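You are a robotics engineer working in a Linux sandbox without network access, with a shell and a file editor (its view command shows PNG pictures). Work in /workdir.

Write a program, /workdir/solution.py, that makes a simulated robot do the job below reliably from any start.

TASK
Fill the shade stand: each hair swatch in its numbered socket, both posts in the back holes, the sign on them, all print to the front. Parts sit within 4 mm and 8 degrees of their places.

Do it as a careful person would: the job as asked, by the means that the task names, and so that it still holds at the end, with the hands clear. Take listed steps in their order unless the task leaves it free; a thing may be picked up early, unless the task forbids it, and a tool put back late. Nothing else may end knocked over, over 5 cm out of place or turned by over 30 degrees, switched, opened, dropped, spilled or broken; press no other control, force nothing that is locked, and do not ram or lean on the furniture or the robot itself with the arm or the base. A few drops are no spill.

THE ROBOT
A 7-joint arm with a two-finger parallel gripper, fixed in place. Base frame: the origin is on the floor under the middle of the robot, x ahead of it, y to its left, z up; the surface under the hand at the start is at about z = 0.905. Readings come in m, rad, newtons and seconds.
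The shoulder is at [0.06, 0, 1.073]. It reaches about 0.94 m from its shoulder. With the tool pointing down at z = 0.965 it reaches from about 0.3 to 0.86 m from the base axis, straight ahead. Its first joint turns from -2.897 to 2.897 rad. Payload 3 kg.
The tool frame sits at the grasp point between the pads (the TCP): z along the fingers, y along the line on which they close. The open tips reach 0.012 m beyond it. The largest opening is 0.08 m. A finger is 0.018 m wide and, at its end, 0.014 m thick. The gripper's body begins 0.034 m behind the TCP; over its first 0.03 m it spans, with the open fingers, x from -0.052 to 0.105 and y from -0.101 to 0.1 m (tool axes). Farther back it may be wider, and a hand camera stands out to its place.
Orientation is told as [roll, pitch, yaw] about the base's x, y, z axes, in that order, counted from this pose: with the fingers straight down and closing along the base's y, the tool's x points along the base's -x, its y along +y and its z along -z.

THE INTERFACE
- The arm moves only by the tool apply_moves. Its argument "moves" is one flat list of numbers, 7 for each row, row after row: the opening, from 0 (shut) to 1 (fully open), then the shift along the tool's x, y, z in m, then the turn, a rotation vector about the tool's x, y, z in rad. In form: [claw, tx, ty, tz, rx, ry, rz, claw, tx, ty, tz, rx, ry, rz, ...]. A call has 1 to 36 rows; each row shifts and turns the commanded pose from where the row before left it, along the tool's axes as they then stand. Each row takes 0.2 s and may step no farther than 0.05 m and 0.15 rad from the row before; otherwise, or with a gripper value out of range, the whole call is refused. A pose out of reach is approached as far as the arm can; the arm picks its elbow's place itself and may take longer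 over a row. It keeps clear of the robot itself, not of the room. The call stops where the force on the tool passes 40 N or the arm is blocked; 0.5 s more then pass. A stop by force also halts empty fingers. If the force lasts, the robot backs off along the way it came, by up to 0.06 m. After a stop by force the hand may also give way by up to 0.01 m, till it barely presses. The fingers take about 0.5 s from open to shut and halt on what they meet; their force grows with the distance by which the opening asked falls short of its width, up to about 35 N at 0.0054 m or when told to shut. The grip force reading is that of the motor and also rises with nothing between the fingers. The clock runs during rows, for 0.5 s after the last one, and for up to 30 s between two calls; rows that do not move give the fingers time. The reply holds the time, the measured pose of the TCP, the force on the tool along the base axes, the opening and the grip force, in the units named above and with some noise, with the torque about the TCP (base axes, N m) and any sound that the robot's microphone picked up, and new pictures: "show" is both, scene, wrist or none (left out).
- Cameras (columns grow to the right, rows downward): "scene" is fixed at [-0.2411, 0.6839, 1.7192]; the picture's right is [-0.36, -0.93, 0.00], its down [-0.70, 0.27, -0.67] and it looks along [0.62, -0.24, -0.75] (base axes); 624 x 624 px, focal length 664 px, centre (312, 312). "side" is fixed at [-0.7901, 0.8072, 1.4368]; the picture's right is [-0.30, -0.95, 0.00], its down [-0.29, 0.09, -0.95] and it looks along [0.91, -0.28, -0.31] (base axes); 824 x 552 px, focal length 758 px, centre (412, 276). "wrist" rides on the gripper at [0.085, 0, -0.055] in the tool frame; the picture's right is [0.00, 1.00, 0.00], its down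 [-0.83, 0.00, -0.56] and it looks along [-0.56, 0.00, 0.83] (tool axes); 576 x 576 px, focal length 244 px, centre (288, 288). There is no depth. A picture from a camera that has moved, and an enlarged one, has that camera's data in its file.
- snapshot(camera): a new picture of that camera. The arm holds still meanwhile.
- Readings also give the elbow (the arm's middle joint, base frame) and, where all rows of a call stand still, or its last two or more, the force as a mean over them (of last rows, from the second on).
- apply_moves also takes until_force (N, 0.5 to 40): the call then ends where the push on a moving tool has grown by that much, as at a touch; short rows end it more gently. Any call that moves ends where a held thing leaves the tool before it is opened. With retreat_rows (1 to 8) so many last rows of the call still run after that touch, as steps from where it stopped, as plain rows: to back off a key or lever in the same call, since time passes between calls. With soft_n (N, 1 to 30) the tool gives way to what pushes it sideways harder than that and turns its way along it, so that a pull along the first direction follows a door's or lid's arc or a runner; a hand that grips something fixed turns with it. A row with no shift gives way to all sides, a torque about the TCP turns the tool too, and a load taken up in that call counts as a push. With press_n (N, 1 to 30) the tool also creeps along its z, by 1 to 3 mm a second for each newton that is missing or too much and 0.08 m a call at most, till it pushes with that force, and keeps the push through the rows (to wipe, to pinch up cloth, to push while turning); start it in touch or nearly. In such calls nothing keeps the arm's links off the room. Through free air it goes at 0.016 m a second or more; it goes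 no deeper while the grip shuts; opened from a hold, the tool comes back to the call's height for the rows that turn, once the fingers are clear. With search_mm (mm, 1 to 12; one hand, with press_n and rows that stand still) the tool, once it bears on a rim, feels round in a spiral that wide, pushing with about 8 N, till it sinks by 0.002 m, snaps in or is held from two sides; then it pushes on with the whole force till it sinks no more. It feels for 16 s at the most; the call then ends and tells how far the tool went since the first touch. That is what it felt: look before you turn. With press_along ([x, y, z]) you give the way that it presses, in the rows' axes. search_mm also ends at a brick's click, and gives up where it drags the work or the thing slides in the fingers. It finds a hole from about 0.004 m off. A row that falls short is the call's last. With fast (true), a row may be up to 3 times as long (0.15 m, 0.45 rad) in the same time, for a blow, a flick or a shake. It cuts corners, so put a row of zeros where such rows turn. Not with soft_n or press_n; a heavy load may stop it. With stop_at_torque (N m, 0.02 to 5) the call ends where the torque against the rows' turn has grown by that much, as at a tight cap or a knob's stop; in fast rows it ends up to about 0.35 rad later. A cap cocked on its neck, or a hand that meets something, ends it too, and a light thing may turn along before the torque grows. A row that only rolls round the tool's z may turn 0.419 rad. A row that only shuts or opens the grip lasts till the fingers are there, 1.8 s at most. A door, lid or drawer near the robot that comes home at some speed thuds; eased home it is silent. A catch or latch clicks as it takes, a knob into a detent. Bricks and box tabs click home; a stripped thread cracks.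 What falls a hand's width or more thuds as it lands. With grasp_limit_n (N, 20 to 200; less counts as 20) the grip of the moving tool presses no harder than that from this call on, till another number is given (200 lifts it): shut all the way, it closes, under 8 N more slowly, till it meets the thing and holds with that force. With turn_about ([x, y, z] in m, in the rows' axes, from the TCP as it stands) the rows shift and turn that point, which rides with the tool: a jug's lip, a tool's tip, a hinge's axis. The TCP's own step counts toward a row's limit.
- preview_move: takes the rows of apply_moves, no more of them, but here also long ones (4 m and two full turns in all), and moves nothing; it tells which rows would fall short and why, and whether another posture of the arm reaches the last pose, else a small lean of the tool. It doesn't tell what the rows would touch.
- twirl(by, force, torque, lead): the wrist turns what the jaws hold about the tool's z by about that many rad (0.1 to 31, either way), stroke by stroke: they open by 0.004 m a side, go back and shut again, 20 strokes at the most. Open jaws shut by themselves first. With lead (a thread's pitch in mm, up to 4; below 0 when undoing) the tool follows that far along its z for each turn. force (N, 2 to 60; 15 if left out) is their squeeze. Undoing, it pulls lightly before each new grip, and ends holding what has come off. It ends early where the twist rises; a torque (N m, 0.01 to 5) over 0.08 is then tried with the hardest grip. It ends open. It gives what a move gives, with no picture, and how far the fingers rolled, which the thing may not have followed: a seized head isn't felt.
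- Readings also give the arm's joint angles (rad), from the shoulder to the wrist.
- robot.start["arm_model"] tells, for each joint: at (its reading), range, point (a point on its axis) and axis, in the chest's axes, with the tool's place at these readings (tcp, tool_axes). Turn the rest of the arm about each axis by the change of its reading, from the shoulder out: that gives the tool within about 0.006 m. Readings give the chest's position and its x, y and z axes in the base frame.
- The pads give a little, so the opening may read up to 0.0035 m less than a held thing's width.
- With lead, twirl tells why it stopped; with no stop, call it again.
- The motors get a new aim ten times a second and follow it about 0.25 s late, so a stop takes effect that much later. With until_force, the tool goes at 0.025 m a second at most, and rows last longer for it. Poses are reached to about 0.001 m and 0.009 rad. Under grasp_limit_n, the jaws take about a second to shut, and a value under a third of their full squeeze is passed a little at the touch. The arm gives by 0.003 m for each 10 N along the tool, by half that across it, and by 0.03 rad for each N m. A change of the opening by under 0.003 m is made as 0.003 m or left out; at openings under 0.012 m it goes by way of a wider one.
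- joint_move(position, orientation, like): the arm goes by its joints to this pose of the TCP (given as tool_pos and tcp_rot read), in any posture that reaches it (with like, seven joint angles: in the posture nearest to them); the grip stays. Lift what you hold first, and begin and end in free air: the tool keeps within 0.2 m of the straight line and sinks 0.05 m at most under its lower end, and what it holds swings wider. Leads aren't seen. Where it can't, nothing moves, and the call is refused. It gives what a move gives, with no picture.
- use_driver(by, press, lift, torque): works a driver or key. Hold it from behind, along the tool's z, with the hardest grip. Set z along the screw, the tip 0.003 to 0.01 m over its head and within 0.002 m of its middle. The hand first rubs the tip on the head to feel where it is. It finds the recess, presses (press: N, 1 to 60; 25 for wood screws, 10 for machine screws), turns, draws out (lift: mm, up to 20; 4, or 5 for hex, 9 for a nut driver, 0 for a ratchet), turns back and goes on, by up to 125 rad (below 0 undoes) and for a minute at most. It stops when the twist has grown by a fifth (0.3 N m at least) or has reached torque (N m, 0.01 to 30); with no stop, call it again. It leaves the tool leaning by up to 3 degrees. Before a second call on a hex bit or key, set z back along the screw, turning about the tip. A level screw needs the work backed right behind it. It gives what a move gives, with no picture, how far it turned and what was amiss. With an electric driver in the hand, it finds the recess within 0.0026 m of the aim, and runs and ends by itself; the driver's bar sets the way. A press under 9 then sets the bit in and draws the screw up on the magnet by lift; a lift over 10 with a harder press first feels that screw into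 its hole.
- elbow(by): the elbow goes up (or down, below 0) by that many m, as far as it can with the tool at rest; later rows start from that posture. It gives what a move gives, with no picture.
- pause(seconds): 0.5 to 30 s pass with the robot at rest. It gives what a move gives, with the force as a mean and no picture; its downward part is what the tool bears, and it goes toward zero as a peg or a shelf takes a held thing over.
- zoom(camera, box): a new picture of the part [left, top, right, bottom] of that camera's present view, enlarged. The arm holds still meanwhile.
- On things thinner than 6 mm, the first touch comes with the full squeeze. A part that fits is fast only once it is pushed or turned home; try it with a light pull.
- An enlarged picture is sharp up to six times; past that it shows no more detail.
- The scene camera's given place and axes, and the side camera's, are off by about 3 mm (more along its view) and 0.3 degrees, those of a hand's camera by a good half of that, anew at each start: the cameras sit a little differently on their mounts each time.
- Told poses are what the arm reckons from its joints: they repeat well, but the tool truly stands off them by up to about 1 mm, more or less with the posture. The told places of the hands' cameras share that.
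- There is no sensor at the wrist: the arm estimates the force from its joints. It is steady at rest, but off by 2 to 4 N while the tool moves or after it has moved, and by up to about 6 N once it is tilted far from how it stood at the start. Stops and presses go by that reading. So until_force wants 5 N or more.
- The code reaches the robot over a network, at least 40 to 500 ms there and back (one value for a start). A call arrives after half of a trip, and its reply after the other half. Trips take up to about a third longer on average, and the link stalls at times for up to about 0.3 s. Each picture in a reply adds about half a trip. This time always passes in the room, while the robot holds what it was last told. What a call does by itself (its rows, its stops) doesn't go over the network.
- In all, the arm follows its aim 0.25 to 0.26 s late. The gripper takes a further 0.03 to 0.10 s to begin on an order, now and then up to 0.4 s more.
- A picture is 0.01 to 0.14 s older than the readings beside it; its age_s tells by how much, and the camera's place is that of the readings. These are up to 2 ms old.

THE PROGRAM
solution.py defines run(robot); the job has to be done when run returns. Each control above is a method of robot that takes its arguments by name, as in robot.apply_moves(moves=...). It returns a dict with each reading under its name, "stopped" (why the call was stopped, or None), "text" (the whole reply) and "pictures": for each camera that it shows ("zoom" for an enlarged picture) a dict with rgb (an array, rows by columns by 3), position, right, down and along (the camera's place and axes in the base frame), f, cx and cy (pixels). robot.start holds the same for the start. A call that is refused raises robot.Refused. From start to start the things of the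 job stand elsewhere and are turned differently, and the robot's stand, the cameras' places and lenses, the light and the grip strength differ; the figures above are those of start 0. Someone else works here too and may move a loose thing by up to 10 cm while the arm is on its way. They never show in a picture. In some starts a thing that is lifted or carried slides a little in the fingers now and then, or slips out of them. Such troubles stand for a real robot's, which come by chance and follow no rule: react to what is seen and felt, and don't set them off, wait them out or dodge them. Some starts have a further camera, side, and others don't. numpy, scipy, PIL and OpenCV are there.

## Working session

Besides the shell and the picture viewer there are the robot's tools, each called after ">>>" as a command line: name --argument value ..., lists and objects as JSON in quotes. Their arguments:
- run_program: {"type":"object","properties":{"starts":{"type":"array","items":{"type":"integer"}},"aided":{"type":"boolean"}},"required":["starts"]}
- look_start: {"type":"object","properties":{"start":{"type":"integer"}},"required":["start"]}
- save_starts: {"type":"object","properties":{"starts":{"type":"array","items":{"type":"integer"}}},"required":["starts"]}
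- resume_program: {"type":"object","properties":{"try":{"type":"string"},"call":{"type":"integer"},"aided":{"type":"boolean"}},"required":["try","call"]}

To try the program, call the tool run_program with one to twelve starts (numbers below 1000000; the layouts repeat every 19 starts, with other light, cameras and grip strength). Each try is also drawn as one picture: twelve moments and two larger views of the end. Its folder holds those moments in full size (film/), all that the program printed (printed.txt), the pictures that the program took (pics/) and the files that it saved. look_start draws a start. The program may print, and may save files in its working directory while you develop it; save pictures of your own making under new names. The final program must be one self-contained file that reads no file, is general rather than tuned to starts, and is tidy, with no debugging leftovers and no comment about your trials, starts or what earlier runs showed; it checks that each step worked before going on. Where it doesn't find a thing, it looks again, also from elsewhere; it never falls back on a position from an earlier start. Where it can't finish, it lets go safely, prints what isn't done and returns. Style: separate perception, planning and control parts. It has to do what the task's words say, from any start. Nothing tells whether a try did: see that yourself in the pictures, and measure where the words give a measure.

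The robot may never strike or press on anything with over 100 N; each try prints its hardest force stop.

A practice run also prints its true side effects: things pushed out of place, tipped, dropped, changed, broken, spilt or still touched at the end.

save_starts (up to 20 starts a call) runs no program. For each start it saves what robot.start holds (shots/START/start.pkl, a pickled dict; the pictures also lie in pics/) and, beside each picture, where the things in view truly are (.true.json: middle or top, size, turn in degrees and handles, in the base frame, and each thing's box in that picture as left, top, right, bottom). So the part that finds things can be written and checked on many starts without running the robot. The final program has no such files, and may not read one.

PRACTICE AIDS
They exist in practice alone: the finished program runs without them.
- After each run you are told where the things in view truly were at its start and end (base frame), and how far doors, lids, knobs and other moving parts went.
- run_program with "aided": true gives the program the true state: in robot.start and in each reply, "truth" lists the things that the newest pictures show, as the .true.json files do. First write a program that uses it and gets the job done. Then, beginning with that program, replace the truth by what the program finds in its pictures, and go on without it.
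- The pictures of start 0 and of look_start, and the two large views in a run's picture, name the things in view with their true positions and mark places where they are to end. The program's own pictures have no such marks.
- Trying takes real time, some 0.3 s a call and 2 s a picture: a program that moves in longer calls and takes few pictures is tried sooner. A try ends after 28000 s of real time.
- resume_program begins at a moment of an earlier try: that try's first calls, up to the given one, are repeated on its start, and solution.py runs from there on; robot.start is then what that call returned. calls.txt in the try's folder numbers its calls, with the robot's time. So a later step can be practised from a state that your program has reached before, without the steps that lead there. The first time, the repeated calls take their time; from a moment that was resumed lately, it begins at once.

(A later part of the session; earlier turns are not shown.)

```bash
cd /workdir && cat src/n_scout.py src/o_mover.py src/p_job.py
```

```text
class Scout:
    """Carries the hand's camera about and keeps the scene up to date."""

    def __init__(self, arm, eyes, scene):
        self.arm, self.eyes, self.scene = arm, eyes, scene
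        self.numerals = None

    def go(self, goal, margin=20 * MM):
        """Takes the empty hand to the pose, over everything; tells whether that was possible."""
        hand, solid = bare_hand(max(self.arm.opening, self.arm.width)), self.scene.solid()
        for floor in (TABLE_Z + 0.15, 0):
            way = route(self.arm.tool, goal, hand, solid, margin, floor)
            if way and self.arm.can_follow(way):
                if not self.arm.follow(way):
                    raise Setback("the empty hand was stopped on its way")
                return True
        return False

    def view(self, where, eye, heading, shape=None, margin=15, target=(0, 0, 0)):
        """A view from about `eye`, given with the heading in the frame `where`, filled by the shape."""
        self.arm.raise_elbow()
        target = apply(where, np.array(target) * MM if shape is None else shape.centre)
        options = viewing_poses(apply(where, np.array(eye) * MM), target, yaw_of(where) + heading * DEG,
                                self.eyes.mount, self.arm.opening, self.scene.solid())
        if not any(self.go(tool) for tool in itertools.islice(options, 12)):
            raise Setback("no place to look from is in reach")
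        return self.eyes.look(shape and apply(where, shape.corners), margin)

    def sweep(self, width, forward):
        return [self.view(self.scene.stand, (x, -forward, 370), 90, target=(x, -forward, 0))
                for x in (-width, 0, width)]

    def survey(self):
        """Finds the stand, the holders and all parts, and gives each part its seat."""
        scene = self.scene
        self.find_stand()
        for width, forward in ((250, 110), (380, 60), (150, 170)):
            views = self.sweep(width, forward)
            for guess in find_standing(HOLDER, views, scene.stand[:3, 3], 0.7, 6, yaw_of(scene.stand)):
                if len(scene.of_kind(SWATCH)) < len(SOCKETS) and scene.has_room_for(HOLDER, guess):
                    self.read_holder(guess)
            if not scene.of_kind(SIGN):
                sign = Part(SIGN, scene.stand)
                if self.find_sign(sign, views, 0.6):
                    sign.seat = SIGN_SEAT
                    scene.parts.append(sign)
            if len(scene.of_kind(SWATCH)) == len(SOCKETS) and scene.of_kind(SIGN):
                break
        scene.surveyed = True
        posts = sorted(scene.of_kind(POST), key=lambda post: (inverse(scene.stand) @ post.pose)[0, 3])
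        for post, hole, side in zip(posts, POST_HOLES, ("left", "right")):
            post.name, post.seat = f"{side} post", hole
        self.number_swatches()

    def number_swatches(self):
        """Gives each swatch the socket with its number; a print that is in doubt is read again."""
        swatches = self.scene.of_kind(SWATCH)
        for attempt in range(2):
            for index, socket, likeness in match_numbers([swatch.prints for swatch in swatches], self.numerals):
                swatch = swatches[index]
                swatch.name, swatch.seat = f"swatch {socket + 1}", SOCKETS[socket]
                if likeness < 0.6 and attempt == 0 and swatch.pose is not None:
                    self.read_front(swatch)
        self.scene.parts = sorted((part for part in self.scene.parts if part.seat is not None),
                                  key=lambda part: tuple(part.seat[::-1] * (part.kind is SIGN, 1, 1)))

    def find_stand(self):
        views, home = [self.eyes.first["scene"], self.eyes.first["wrist"]], self.arm.tool
        for swing in (0, 30, -25):
            if swing:
                self.arm.follow([pose(turn=swing * DEG * Z) @ home])
                views = [self.eyes.look(name=name) for name in self.eyes.cameras]
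            for guess in find_standing(STAND, views, TABLE_Z * Z, 0.9, 2):
                with contextlib.suppress(Setback):
                    return self.measure_stand(guess)
        raise Setback("the stand was not found")

    def measure_stand(self, guess):
        """Measures the stand, calibrates the hand's camera on it and reads its numerals."""
        scene, camera = self.scene, self.eyes.cameras["wrist"]
        scene.stand, camera.offset = guess, np.eye(4)
        above = self.view(guess, (0, -110, 370), 90, STAND, 60)
        match = fit(STAND, guess, [above], (15, 15, 0, 0, 0, 3), (16, 10, 5, 3))
        if match.share > 0.3:
            scene.stand = match.pose
            views = [self.view(scene.stand, eye, heading, STAND) for eye, heading in (
                ((-92, -70, 260), 90), ((0, -70, 260), 90), ((92, -70, 260), 90), ((0, -170, 250), 90),
                ((150, -20, 235), 180), ((30, -10, 235), 180), ((50, 50, 260), 225))]
            for reaches in ((10, 7, 4, 2, 1, 1), (5, 3, 2, 1, 1)):
                match = calibrate(camera, views, scene.stand, reaches)
                if match.share > 0.55 and match.weakest > 0.35:
                    scene.stand = match.pose
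                    self.numerals = socket_numerals(views[:3], scene.stand)
                    return
        raise Setback("this is not the stand")

    def measure_holder(self, guess):
        """The holder's exact pose, or None, and the views that show it."""
        views = [self.view(guess, eye, 90, HOLDER, 25) for eye in ((0, -60, 290), (0, -170, 232))]
        for reaches in ((12, 8, 4, 2), (3, 1)):
            filling = [(SWATCH.shape, guess @ pose(slot)) for slot in SLOTS]
            guess, share, *_ = fit(HOLDER, guess, views, (10, 10, 0, 0, 0, 5), reaches, filling)
        return guess if share > 0.45 else None, views

    def read_holder(self, guess):
        """Enters the holder that stands about there, if any, and the parts in its slots."""
        holder, views = self.measure_holder(guess)
        if holder is None:
            return
        parts = []
        for slot in SLOTS:
            for kind, enough in ((SWATCH, 0.45), (POST, 0.65)):
                match = fit(kind.shape, holder @ pose(slot), views, (1, 1, 0.5, 0.5, 0.5, 1), (2, 1),
                            [(HOLDER, holder)])
                if match.share > enough:
                    parts.append(Part(kind, match.pose))
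                    break
        if parts:
            self.scene.holders.append(holder)
            self.scene.parts += parts
        for part in parts:
            if part.kind is SWATCH:
                self.read_front(part, views[1])

    def read_front(self, part, view=None):
        """Reads the print on a standing part; if it is on the other side, the pose is turned round."""
        sides = [part.pose] * (1 + (view is not None)) + [part.pose @ pose(turn=np.pi * Z)]
        for where in sides:
            view = view or self.view(where, (0, -150, 230), 90, part.shape)
            picture, view = front_picture(view, part.kind, where), None
            if bears_print(picture):
                part.pose = where
                part.prints.append(glyph(picture, dark=True))
                return
        part.prints.append(0 * self.numerals[0])

    def find_sign(self, sign, views, span):
        scene = self.scene
        centre = np.r_[sign.last_seen[:2, 3], scene.stand[2, 3]]
        for guess in find_standing(SIGN.shape, views, centre, span, 4, yaw_of(scene.stand)):
            if scene.has_room_for(SIGN.shape, guess, but=sign):
                view = self.view(guess, SIGN.eye, 90, SIGN.shape, 45)
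                sign.pose = max((self.match(sign, guess @ pose(shift * MM * X), [view], 6) for shift in range(-30, 31, 10)),
                                key=lambda match: match.share + match.weakest).pose
                if self.confirm(sign):
                    self.read_front(sign)
                    return True
        sign.pose = None
        return False

    def confirm(self, part):
        """Looks closely where the part should stand, and corrects its pose if it does."""
        view = self.view(part.pose, part.kind.eye, 90 if part.kind is SIGN else 180, part.shape)
        match = self.match(part, part.pose, [view], 2.5 if part.kind is SIGN else 0.5)
        there = match.share > 0.47 and match.weakest > 0.33
        if there:
            part.pose = part.last_seen = match.pose
        return there

    def match(self, part, where, views, doubt):
        return fit(part.shape, where, views, (doubt, doubt, 0.4, 0.4, 0.4, doubt),
                   (1 + 1.2 * doubt, 1 + 0.6 * doubt, 1.5, 1), self.scene.things(but=part))

    def glance(self, part):
        """Checks, from where the hand is, that the part or the holder around it is where it should be."""
        holder = self.scene.holder_of(part)
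        shape, where = (part.shape, part.pose) if holder is None else (HOLDER, holder)
        others = [thing for thing in self.scene.things() if thing[1] is not where]
        match = fit(shape, where, [self.eyes.look()], (1, 1, 0.5, 0.3, 0.3, 1), (2, 1), others)
        if match.pieces >= 15 and match.share < 0.3:
            raise Setback("it is not where it should be")

    def inspect(self):
        """Looks at the stand from the front: at where each part stands, and at its number."""
        scene = self.scene
        placed = [part for part in scene.parts if scene.is_home(part)]
        for side in (-1, 1):
            half = Shape([Box(sorted((0, 135 * side)), (-45, 55), (25, 145))], piece=1000)
            view = self.view(scene.stand, (69 * side, -170, 270), 90, half)
            for part in placed:
                if (part.seat[0] < 0) == (side < 0):
                    if part.kind is SIGN or self.match(part, part.pose, [view], 0.7).share < 0.47:
                        self.relocate(part)
                    elif part.kind is SWATCH:
                        self.read_front(part, view)
        self.number_swatches()

    def look_around(self, spot, span, out, height, count):
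        """Views of all within `span` of the spot, from a ring of eyes that far out and up (mm)."""
        where = pose(spot, yaw_of(self.scene.stand) * Z)
        region, views = Shape([Box((-span, span), (-span, span), (-10, 10))], piece=1000), []
        for heading in 90 + np.arange(count) * 360 / count:
            eye = (-out * np.cos(heading * DEG), -out * np.sin(heading * DEG), height)
            with contextlib.suppress(Setback):
                views.append(self.view(where, eye, heading, region, 0))
        return views

    def relocate(self, part):
        """Finds a part again after a setback; its pose is None if it is nowhere to be seen."""
        if part.pose is not None and self.confirm(part):
            return
        part.pose = None
        self.look_around(np.r_[part.last_seen[:2, 3], TABLE_Z + 20 * MM], 130, 110, 300, 5)


class Mover:
    """Takes one part and sets it down elsewhere."""

    def __init__(self, arm, eyes, scene, scout):
        self.arm, self.eyes, self.scene, self.scout = arm, eyes, scene, scout

    def bring(self, part, goals):
        """Brings the part to one of the goals; whatever goes wrong, the hand ends empty."""
        if not self.scout.confirm(part):
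            raise Setback("it is not where it was")
        transfer = self.approach(part, goals)
        self.scout.glance(part)
        try:
            grip = self.take(part, transfer)
            try:
                self.put(part, grip, transfer.goal)
            except Setback:
                self.put_aside(part, grip)
                raise
        except Setback:
            part.failed_takes.append(transfer.take)
            raise
        self.scout.glance(part)

    def approach(self, part, goals):
        for transfer in itertools.islice(transfers(self.scene, part, goals), 10):
            self.arm.opening = transfer.opening
            if self.scout.go(approach_of(transfer.take), 8 * MM):
                return transfer
        raise Setback("the arm cannot get at it")

    def take(self, part, transfer):
        """Grips the part; returns the grip as it came about."""
        arm, planned = self.arm, transfer.grip
        reached = arm.follow([transfer.take], 5 * MM, within=0.8 * MM, until_force=9)
        if reached:
            arm.set_opening(0)
        if not reached or not self.holds(planned):
            self.back_off(transfer.opening)
            raise Setback("the fingers did not close on it" if reached else "the fingers met something")
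        held = inverse(arm.tool) @ transfer.take @ planned.held
        part.pose = None
        return Grip(moved(held, (planned.held - held)[1, 3] * Y), planned.width)

    def holds(self, grip):
        return self.arm.opening == 0 and -4 * MM < self.arm.width - grip.width < 3 * MM

    def back_off(self, opening):
        self.arm.set_opening(opening)
        self.arm.follow([approach_of(self.arm.tool)], CARRY / 2)

    def move(self, part, grip, waypoints, step, **guard):
        """Moves with the part in hand; tells whether nothing was in the way."""
        arrived = self.arm.follow(waypoints, step, **guard)
        part.last_seen = self.arm.tool @ grip.held
        if not self.holds(grip):
            raise Setback("it slipped out of the fingers")
        return arrived

    def put(self, part, grip, goal):
        way = carrying_route(part, grip, self.arm.tool, goal, self.scene.solid(), 0.5 * MM)
        if not way:
            raise Setback("there is no way to carry it")
        if not self.move(part, grip, way[:1], CARRY / 2):
            raise Setback("it could not be lifted")
        self.arm.raise_elbow()
        if not self.move(part, grip, way[1:-1], CARRY):
            raise Setback("the hand was stopped while carrying it")
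        self.insert(part, grip, goal)
        self.release(part, grip, goal.pose)

    def put_aside(self, part, grip):
        """Gets rid of a part that is still in the hand: into a spare seat, or else onto what is below."""
        solid = self.scene.solid()
        goals = (goal for goal in spare_goals(self.scene, part)
                 if carrying_route(part, grip, self.arm.tool, goal, solid, 2 * MM))
        for goal in itertools.islice(goals, 2):
            if self.holds(grip):
                with contextlib.suppress(Setback):
                    return self.put(part, grip, goal)
        if self.arm.width > 5 * MM:
            self.arm.follow([raised(self.arm.tool, TABLE_Z - self.arm.tool[2, 3])], CREEP, until_force=6)
            part.last_seen = self.arm.tool @ grip.held
        self.back_off(grip.width + 16 * MM)

    def release(self, part, grip, where):
        own, solid = Solid([(part.shape, where)]), self.scene.solid()
        self.back_off(free_opening(self.arm.tool, grip.width, own, solid, 2 * MM) or grip.width + 6 * MM)
        part.pose = part.last_seen = where

    def insert(self, part, grip, goal):
        """Lowers the part into or onto its seat till it bears on the bottom."""
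        for _ in range(3):
            put = grip.tool_for(goal.pose)
            if self.move(part, grip, [raised(put, goal.depth + 10 * MM)], CREEP, until_force=10):
                put = self.aim(part, grip, goal)
                self.move(part, grip, [raised(put, goal.depth + 3 * MM)], CREEP / 2, within=0.7 * MM, until_force=10)
                self.move(part, grip, [raised(put, -3 * MM)], CREEP / 2, until_force=15)
                left = self.arm.press_down(14) - put[2, 3]
                if left > goal.depth / 2:
                    left = self.arm.press_down(14, search_mm=3) - put[2, 3]
                if self.holds(grip) and abs(left) < 2.5 * MM:
                    return
            self.feel_slide(part, grip, goal)
        raise Setback("it would not go in")

    def aim(self, part, grip, goal):
        """The tool's pose for the goal, from a look at how the part sits in the fingers."""
        tool = self.arm.tool
        view = self.eyes.look(apply(tool @ grip.held, part.shape.corners), 25)
        match = fit(part.shape, tool @ grip.held, [view], (0.6, 0.5, 0.6, 0.5, 0.6, 0.5), (1.5, 1),
                    self.scene.things(), about=tool)
        return goal.pose @ inverse(match.pose) @ tool if match.share > 0.6 else grip.tool_for(goal.pose)

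    def feel_slide(self, part, grip, goal):
        """Sets the part on the rim beside its seat, to learn how far it has slid in the fingers."""
        arm = self.arm
        rim = raised(grip.tool_for(goal.pose @ pose(13 * MM * X)), goal.depth)
        height = rim[2, 3] + 30 * MM
        self.move(part, grip, [raised(tool, max(height - tool[2, 3], 0)) for tool in (arm.tool, rim)], CREEP)
        if not self.move(part, grip, [raised(rim, -8 * MM)], CREEP / 2, until_force=8):
            grip.held = inverse(rim) @ raised(rim @ grip.held, rim[2, 3] - arm.tool[2, 3])
        self.move(part, grip, [raised(arm.tool, 14 * MM)], CREEP)


class Job:
    """Decides what to do next, till all parts are home or nothing more can be done."""

    TRIES = 8

    def __init__(self, robot):
        self.arm, self.scene = Arm(robot), Scene()
        eyes = Eyes(robot, self.arm)
        self.scout = Scout(self.arm, eyes, self.scene)
        self.mover = Mover(self.arm, eyes, self.scene, self.scout)
        self.rest = self.arm.tool

    def run(self):
        try:
            self.scout.survey()
            self.complete(SWATCH)
            self.complete(SWATCH, POST)
            if sum(map(self.scene.is_home, self.scene.of_kind(POST))) == len(POST_HOLES):
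                self.complete(SWATCH, POST, SIGN)
            self.scout.go(self.rest)
        except Setback as setback:
            print(f"Stopped: {setback}.")
        self.report()

    def complete(self, *kinds):
        """Brings all parts of these kinds home, as an inspection confirms."""
        for _ in range(3):
            while self.step(self.open_parts(kinds)):
                pass
            self.scout.inspect()
            if not self.open_parts(kinds):
                return

    def open_parts(self, kinds):
        return [part for part in self.scene.of_kind(*kinds)
                if part.pose is not None and part.tries < self.TRIES and not self.scene.is_home(part)]

    def step(self, parts):
        """Makes the next move; tells whether there was one."""
        move = next_move(self.scene, parts)
        if move:
            part, goals = move
            part.tries += 1
            try:
                self.mover.bring(part, goals)
            except Setback as setback:
                print(f"{part.name}: {setback}; looking again.")
                self.scout.relocate(part)
        return bool(move)

    def report(self):
        scene = self.scene
        undone = [f"{part.name} is not in its place" for part in scene.parts
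                  if part.seat is None or not scene.is_home(part)]
        undone += [f"{count - len(scene.of_kind(kind))} x {kind.name} not found"
                   for kind, count in ((SWATCH, len(SOCKETS)), (POST, len(POST_HOLES)), (SIGN, 1))
                   if len(scene.of_kind(kind)) < count]
        print("Not done: " + "; ".join(undone) + "." if undone else "The stand is filled.")


def run(robot):
    Job(robot).run()
```

```bash
cd /workdir && cat dev/lib.py dev/ed.py dev/tl.py dev/k32.py dev/k33.py; nproc; free -g
```

```text
import sys,pickle,glob,json,time
sys.path.insert(0,'/workdir/dev')
_src=''.join(open(f).read() for f in sorted(glob.glob('/workdir/src/[a-z]_*.py')))
open('/workdir/dev/_sol.py','w').write(_src)
from _sol import *
import _sol as S
from u import L,LP,save
from PIL import Image
np.set_printoptions(precision=3,suppress=True,linewidth=170)
def vortho(view,where,ax,ur,vr,res,grid=10,gamma=1.0,w=0):
    us=np.arange(ur[0],ur[1],res); vs=np.arange(vr[1],vr[0],-res)
    U,V=np.eye(3)[ax[0]],np.eye(3)[ax[1]]; W=np.eye(3)[3-ax[0]-ax[1]]
    P=(us[None,:,None]*U+vs[:,None,None]*V+w*W)*MM
    q=view.project(apply(where,P)).astype(np.float32)-0.5
    im=cv2.remap(view.rgb,q[...,0],q[...,1],cv2.INTER_CUBIC).clip(0,255)
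    im=(255*(im/255.)**gamma).astype(np.uint8)
    if grid:
        for u in np.arange(np.ceil(ur[0]/grid)*grid,ur[1],grid):
            x=int(round((u-ur[0])/res)); im[::4,min(x,im.shape[1]-1)]=(0,255,255); cv2.putText(im,f'{u:.0f}',(x+2,12),0,0.35,(255,255,0))
        for v in np.arange(np.ceil(vr[0]/grid)*grid,vr[1],grid):
            y=int(round((vr[1]-v)/res)); im[min(y,im.shape[0]-1),::4]=(0,255,255); cv2.putText(im,f'{v:.0f}',(2,y-2),0,0.35,(255,255,0))
    return im
def draw(view,items,k=1):
    im=cv2.resize(view.rgb.clip(0,255).astype(np.uint8),None,fx=k,fy=k,interpolation=cv2.INTER_CUBIC)
    for shape,where in items:
        eye=apply(inverse(where),view.eye); sh,pts,_=(p[0] for p in shape.outline(eye[None]))
        for p,h in zip(pts[sh],shape.half[sh]):
            a,b=(view.project(apply(where,np.array([p-h*.6,p+h*.6])))*k-0.5).clip(-5000,5000)*16
            cv2.line(im,tuple(int(x) for x in a),tuple(int(x) for x in b),(0,255,0),1,cv2.LINE_AA,4)
    return im
def grid(ims,cols,size=None):
    if size: ims=[cv2.resize(i,None,fx=size/max(i.shape),fy=size/max(i.shape),interpolation=cv2.INTER_AREA) for i in ims]
    h=max(i.shape[0] for i in ims); w=max(i.shape[1] for i in ims)
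    out=np.zeros((h*((len(ims)+cols-1)//cols),w*cols,3),np.uint8)
    for n,i in enumerate(ims): out[n//cols*h:n//cols*h+i.shape[0],n%cols*w:n%cols*w+i.shape[1]]=i
    return out
def load_keep(f):
    k=pickle.load(open(f,'rb')); cam=Camera(); cam.offset=k['offset']; V={}
    for tag,val in k.items():
        if isinstance(val,tuple) and len(val)==6:
            rgb,f_,mid,told,tool,width=val
            v=View(dict(rgb=rgb,f=f_,cx=mid[0],cy=mid[1],right=told[:3,0],down=told[:3,1],along=told[:3,2],position=told[:3,3]),cam,(hand_shape(width),tool)); V[tag]=v
    colour_features(V['top'])
    return k,V
def u8(v): return v.rgb.clip(0,255).astype(np.uint8)
import os
class Run:
    def __init__(s,d):
        if not d.startswith('/'): d=sorted(glob.glob(f'/workdir/runs/{d}'))[-1]
        s.d=d; s.log=pickle.load(open(d+'/log.pkl','rb')); s.cams={c:Camera() for c in s.log[0][2]['pictures']}
        fs=sorted(glob.glob(d+'/pics/*.png'),key=lambda f:(int(os.path.basename(f).split('_')[0]),f)); s.files={}
        for i,l in enumerate(s.log):
            for c in sorted(l[2]['pictures']):
                if fs: s.files[i,c]=fs.pop(0)
        s.mount=None; s.first={c:s.view(0,c) for c in s.cams}; s.mount=inverse(s.tool(0))@s.first['wrist'].told
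        for v in s.first.values(): colour_features(v)
        s.shots=[i for i,l in enumerate(s.log) if l[0] in('zoom','snapshot')]
        s.stand=s.offset=None
        for l in s.log:
            for n in l[2]['notes']:
                if n[0]=='calibrate' and s.stand is None: s.offset,s.stand=n[2][:2]
    def calibrated(s): s.cams['wrist'].offset=s.offset; return s
    def reading(s,i):
        while 'tool_pos' not in s.log[i][2]: i-=1
        return s.log[i][2]
    def tool(s,i):
        r=s.reading(i); return pose(r['tool_pos'],Rotation.from_euler('xyz',r['tcp_rot']).as_rotvec())@TOOL_DOWN
    def truth(s,i):
        while 'truth' not in s.log[i][2]: i-=1
        return s.log[i][2]['truth']
    def picture(s,i,key):
        p=dict(s.log[i][2]['pictures'][key]); p['rgb']=np.array(Image.open(s.files[i,key]).convert('RGB')); return p
    def view(s,i,key=None):
        name,kw,r=s.log[i]; cam=key or kw['camera']; key=key or list(r['pictures'])[0]
        v=View(s.picture(i,key),s.cams[cam])
        v.hand=(hand_shape(s.reading(i)['width']),v.told@inverse(s.mount) if cam=='wrist' and s.mount is not None else s.tool(i))
        return v
def tpose(t,z): return pose(t['centre'][:2]+[z],(0,0,t['yaw']*DEG))
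def true_holders(T):
    T={t['name']:t for t in T}
    return [tpose(T[n],0.905)@pose((du,0.044,0)) for n,du in (('green hair swatch',0.022),('black hair swatch',-0.022))]
def g8(m): return np.repeat((m.clip(0,1)*255).astype(np.uint8)[...,None],3,-1)
def draw_edges(view,shape,where,blockers=(),k=1,crop=None,reach=1.5):
    e=Edges(view,shape,where,reach*MM,blockers); im=cv2.resize(u8(view),None,fx=k,fy=k,interpolation=cv2.INTER_CUBIC)
    if e.expected:
        ok=(np.abs(e.misfit(where))<np.hypot(0.8/e.scale,0.35*MM))&(e.weights>0.1)
        for p,q,o in zip(view.project(apply(where,e.points)),e.pixels,ok):
            cv2.circle(im,tuple(int(x) for x in (p*k-0.5)*16),24,(0,255,0) if o else (255,0,0),-1,cv2.LINE_AA,4)
            if not o: cv2.circle(im,tuple(int(x) for x in (q*k-0.5)*16),16,(0,255,255),-1,cv2.LINE_AA,4)
    if crop is not None:
        p=view.project(apply(where,shape.corners))*k; a=np.maximum(p.min(0)-crop,0).astype(int); b=(p.max(0)+crop).astype(int); im=im[a[1]:b[1],a[0]:b[0]]
    return im
def sub(f,a,b,n=1):
    f='/workdir/src/'+f if not f.startswith('/') else f
    s=open(f).read(); assert s.count(a)>=1,(f,a); open(f,'w').write(s.replace(a,b) if n==0 else s.replace(a,b,n))
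def cut(f,a,b,new):
    f='/workdir/src/'+f if not f.startswith('/') else f
    s=open(f).read(); i=s.index(a); j=s.index(b,i+1) if b else len(s); open(f,'w').write(s[:i]+new+s[j:])
"""timeline of a run: tl.py RUN [from to]"""
from lib import *
def main():
    R=Run(sys.argv[1]); a,b=(int(x) for x in sys.argv[2:4]) if len(sys.argv)>2 else (0,10**6); st=R.stand if R.stand is not None else np.eye(4)
    for i,(name,kw,r) in enumerate(R.log):
        if not a<=i<=b: continue
        for n in r['notes']:
            if n[0]=='fit':
                D=inverse(n[2][0])@n[2][1]; print('      fit',n[1],(D[:3,3]/MM).round(1),(turn_of(D)/DEG).round(1),round(n[2][2],2),'at',(apply(inverse(st),n[2][1][:3,3])/MM).round(1))
            elif n[0]!='calibrate': print('     ',n)
        if name=='preview_move':
            if 'would fall short' in r: print(i,'preview',r['text'][:110])
            continue
        who='/'.join(w for w in r['who'] if w not in('send','follow','look','<genexpr>','<listcomp>','bring'))
        if 'tool_pos' in r and name!='zoom':
            T=R.tool(i); ex={k:v for k,v in kw.items() if k not in('moves','press_along')}
            print(i,who,len(kw.get('moves',[]))//7,ex or '',(apply(inverse(st),T[:3,3])/MM).round(1),f"lean {lean_of(T)/DEG:.0f} w {r['width']*1000:.1f} F {np.linalg.norm(r['contact_force']):.0f}",(r['stopped'] or '')[:100])
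        else: print(i,who,name)
if __name__=='__main__': main()
"""plan whole job offline on all saved layouts"""
from lib import *
order='black brown red orange gold cream grey pink purple blue teal green'.split()
def scene_of(T,stand):
    sc=Scene(); sc.stand=stand; sc.surveyed=True; sc.holders=true_holders(T); parts=[]
    for n,c in enumerate(order):
        t=[t for t in T if t['name'].startswith(c+' hair')][0]; p=Part(SWATCH,tpose(t,0.9105)); p.seat=SOCKETS[n]; p.name=c; parts.append(p)
    posts=sorted([Part(POST,tpose(t,0.9105)) for t in T if 'post' in t['name']],key=lambda p:(inverse(stand)@p.pose)[0,3])
    for p,h in zip(posts,POST_HOLES): p.seat=h
    s=Part(SIGN,tpose([t for t in T if t['name']=='black shade sign'][0],0.905)); s.seat=SIGN_SEAT
    sc.parts=parts+posts+[s]; return sc
if __name__=='__main__':
  for d in sorted(glob.glob('/workdir/runs/0[01][09]_*')):
    R=Run(d)
    if R.stand is None or d[-11:] in('/009_start0','/009_start2','/009_start3','/009_start4','/009_start5'): continue
    sc=scene_of(R.truth(0),R.stand); out=[]; t0=time.time()
    for p in sc.parts:
        tr=next(transfers(sc,p,home_goals(sc,p)),None)
        if tr is None: out.append(p.name+':NONE'); continue
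        h=inverse(tr.grip.held); cl=clearance(bare_hand(tr.opening),tr.take,sc.solid(p))/MM; cp=clearance(bare_hand(tr.grip.width+6*MM),tr.grip.tool_for(tr.goal.pose),sc.solid(p))/MM
        if lean_of(tr.take)>1*DEG or tr.grip.cost>0 or min(cl,cp)<7: out.append(f"{p.name}: z{h[2,3]/MM:.0f} x{h[0,3]/MM:.0f} w{tr.grip.width/MM:.0f} o{tr.opening/MM:.0f} lean{lean_of(tr.take)/DEG:.0f} roll{roll_of(tr.take)/DEG:.0f} cl{cl:.0f}/{cp:.0f}")
        p.pose=tr.goal.pose
    print(d[-8:],round(time.time()-t0,1),' | '.join(out))
from k32 import *
for d in sorted(glob.glob('/workdir/runs/0[01][09]_*')):
    R=Run(d)
    if R.stand is None or d[-11:] in('/009_start0','/009_start2','/009_start3','/009_start4','/009_start5'): continue
    sc=scene_of(R.truth(0),R.stand); out=[]; t0=time.time()
    for kinds in ((SWATCH,),(POST,),(SIGN,)):
      while (mv:=next_move(sc,[p for p in sc.of_kind(*kinds) if not sc.is_home(p)])) and len(out)<25:
        p,goals=mv; tr=next(transfers(sc,p,goals))
        h=inverse(tr.grip.held); cl=clearance(bare_hand(tr.opening),tr.take,sc.solid(p))/MM; cp=clearance(bare_hand(tr.grip.width+6*MM),tr.grip.tool_for(tr.goal.pose),sc.solid(p))/MM
        p.pose=tr.goal.pose
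        out.append(p.name[:4]+('' if sc.is_home(p) else '*')+(f"({lean_of(tr.take)/DEG:.0f}°,{cl:.0f}/{cp:.0f})" if lean_of(tr.take)>12*DEG or min(cl,cp)<7 else ''))
    print(d[-8:],round(time.time()-t0,1),' '.join(out),all(sc.is_home(p) for p in sc.parts))
2
               total        used        free      shared  buff/cache   available
Mem:               3           0           3           0           0           3
Swap:              0           0           0
```

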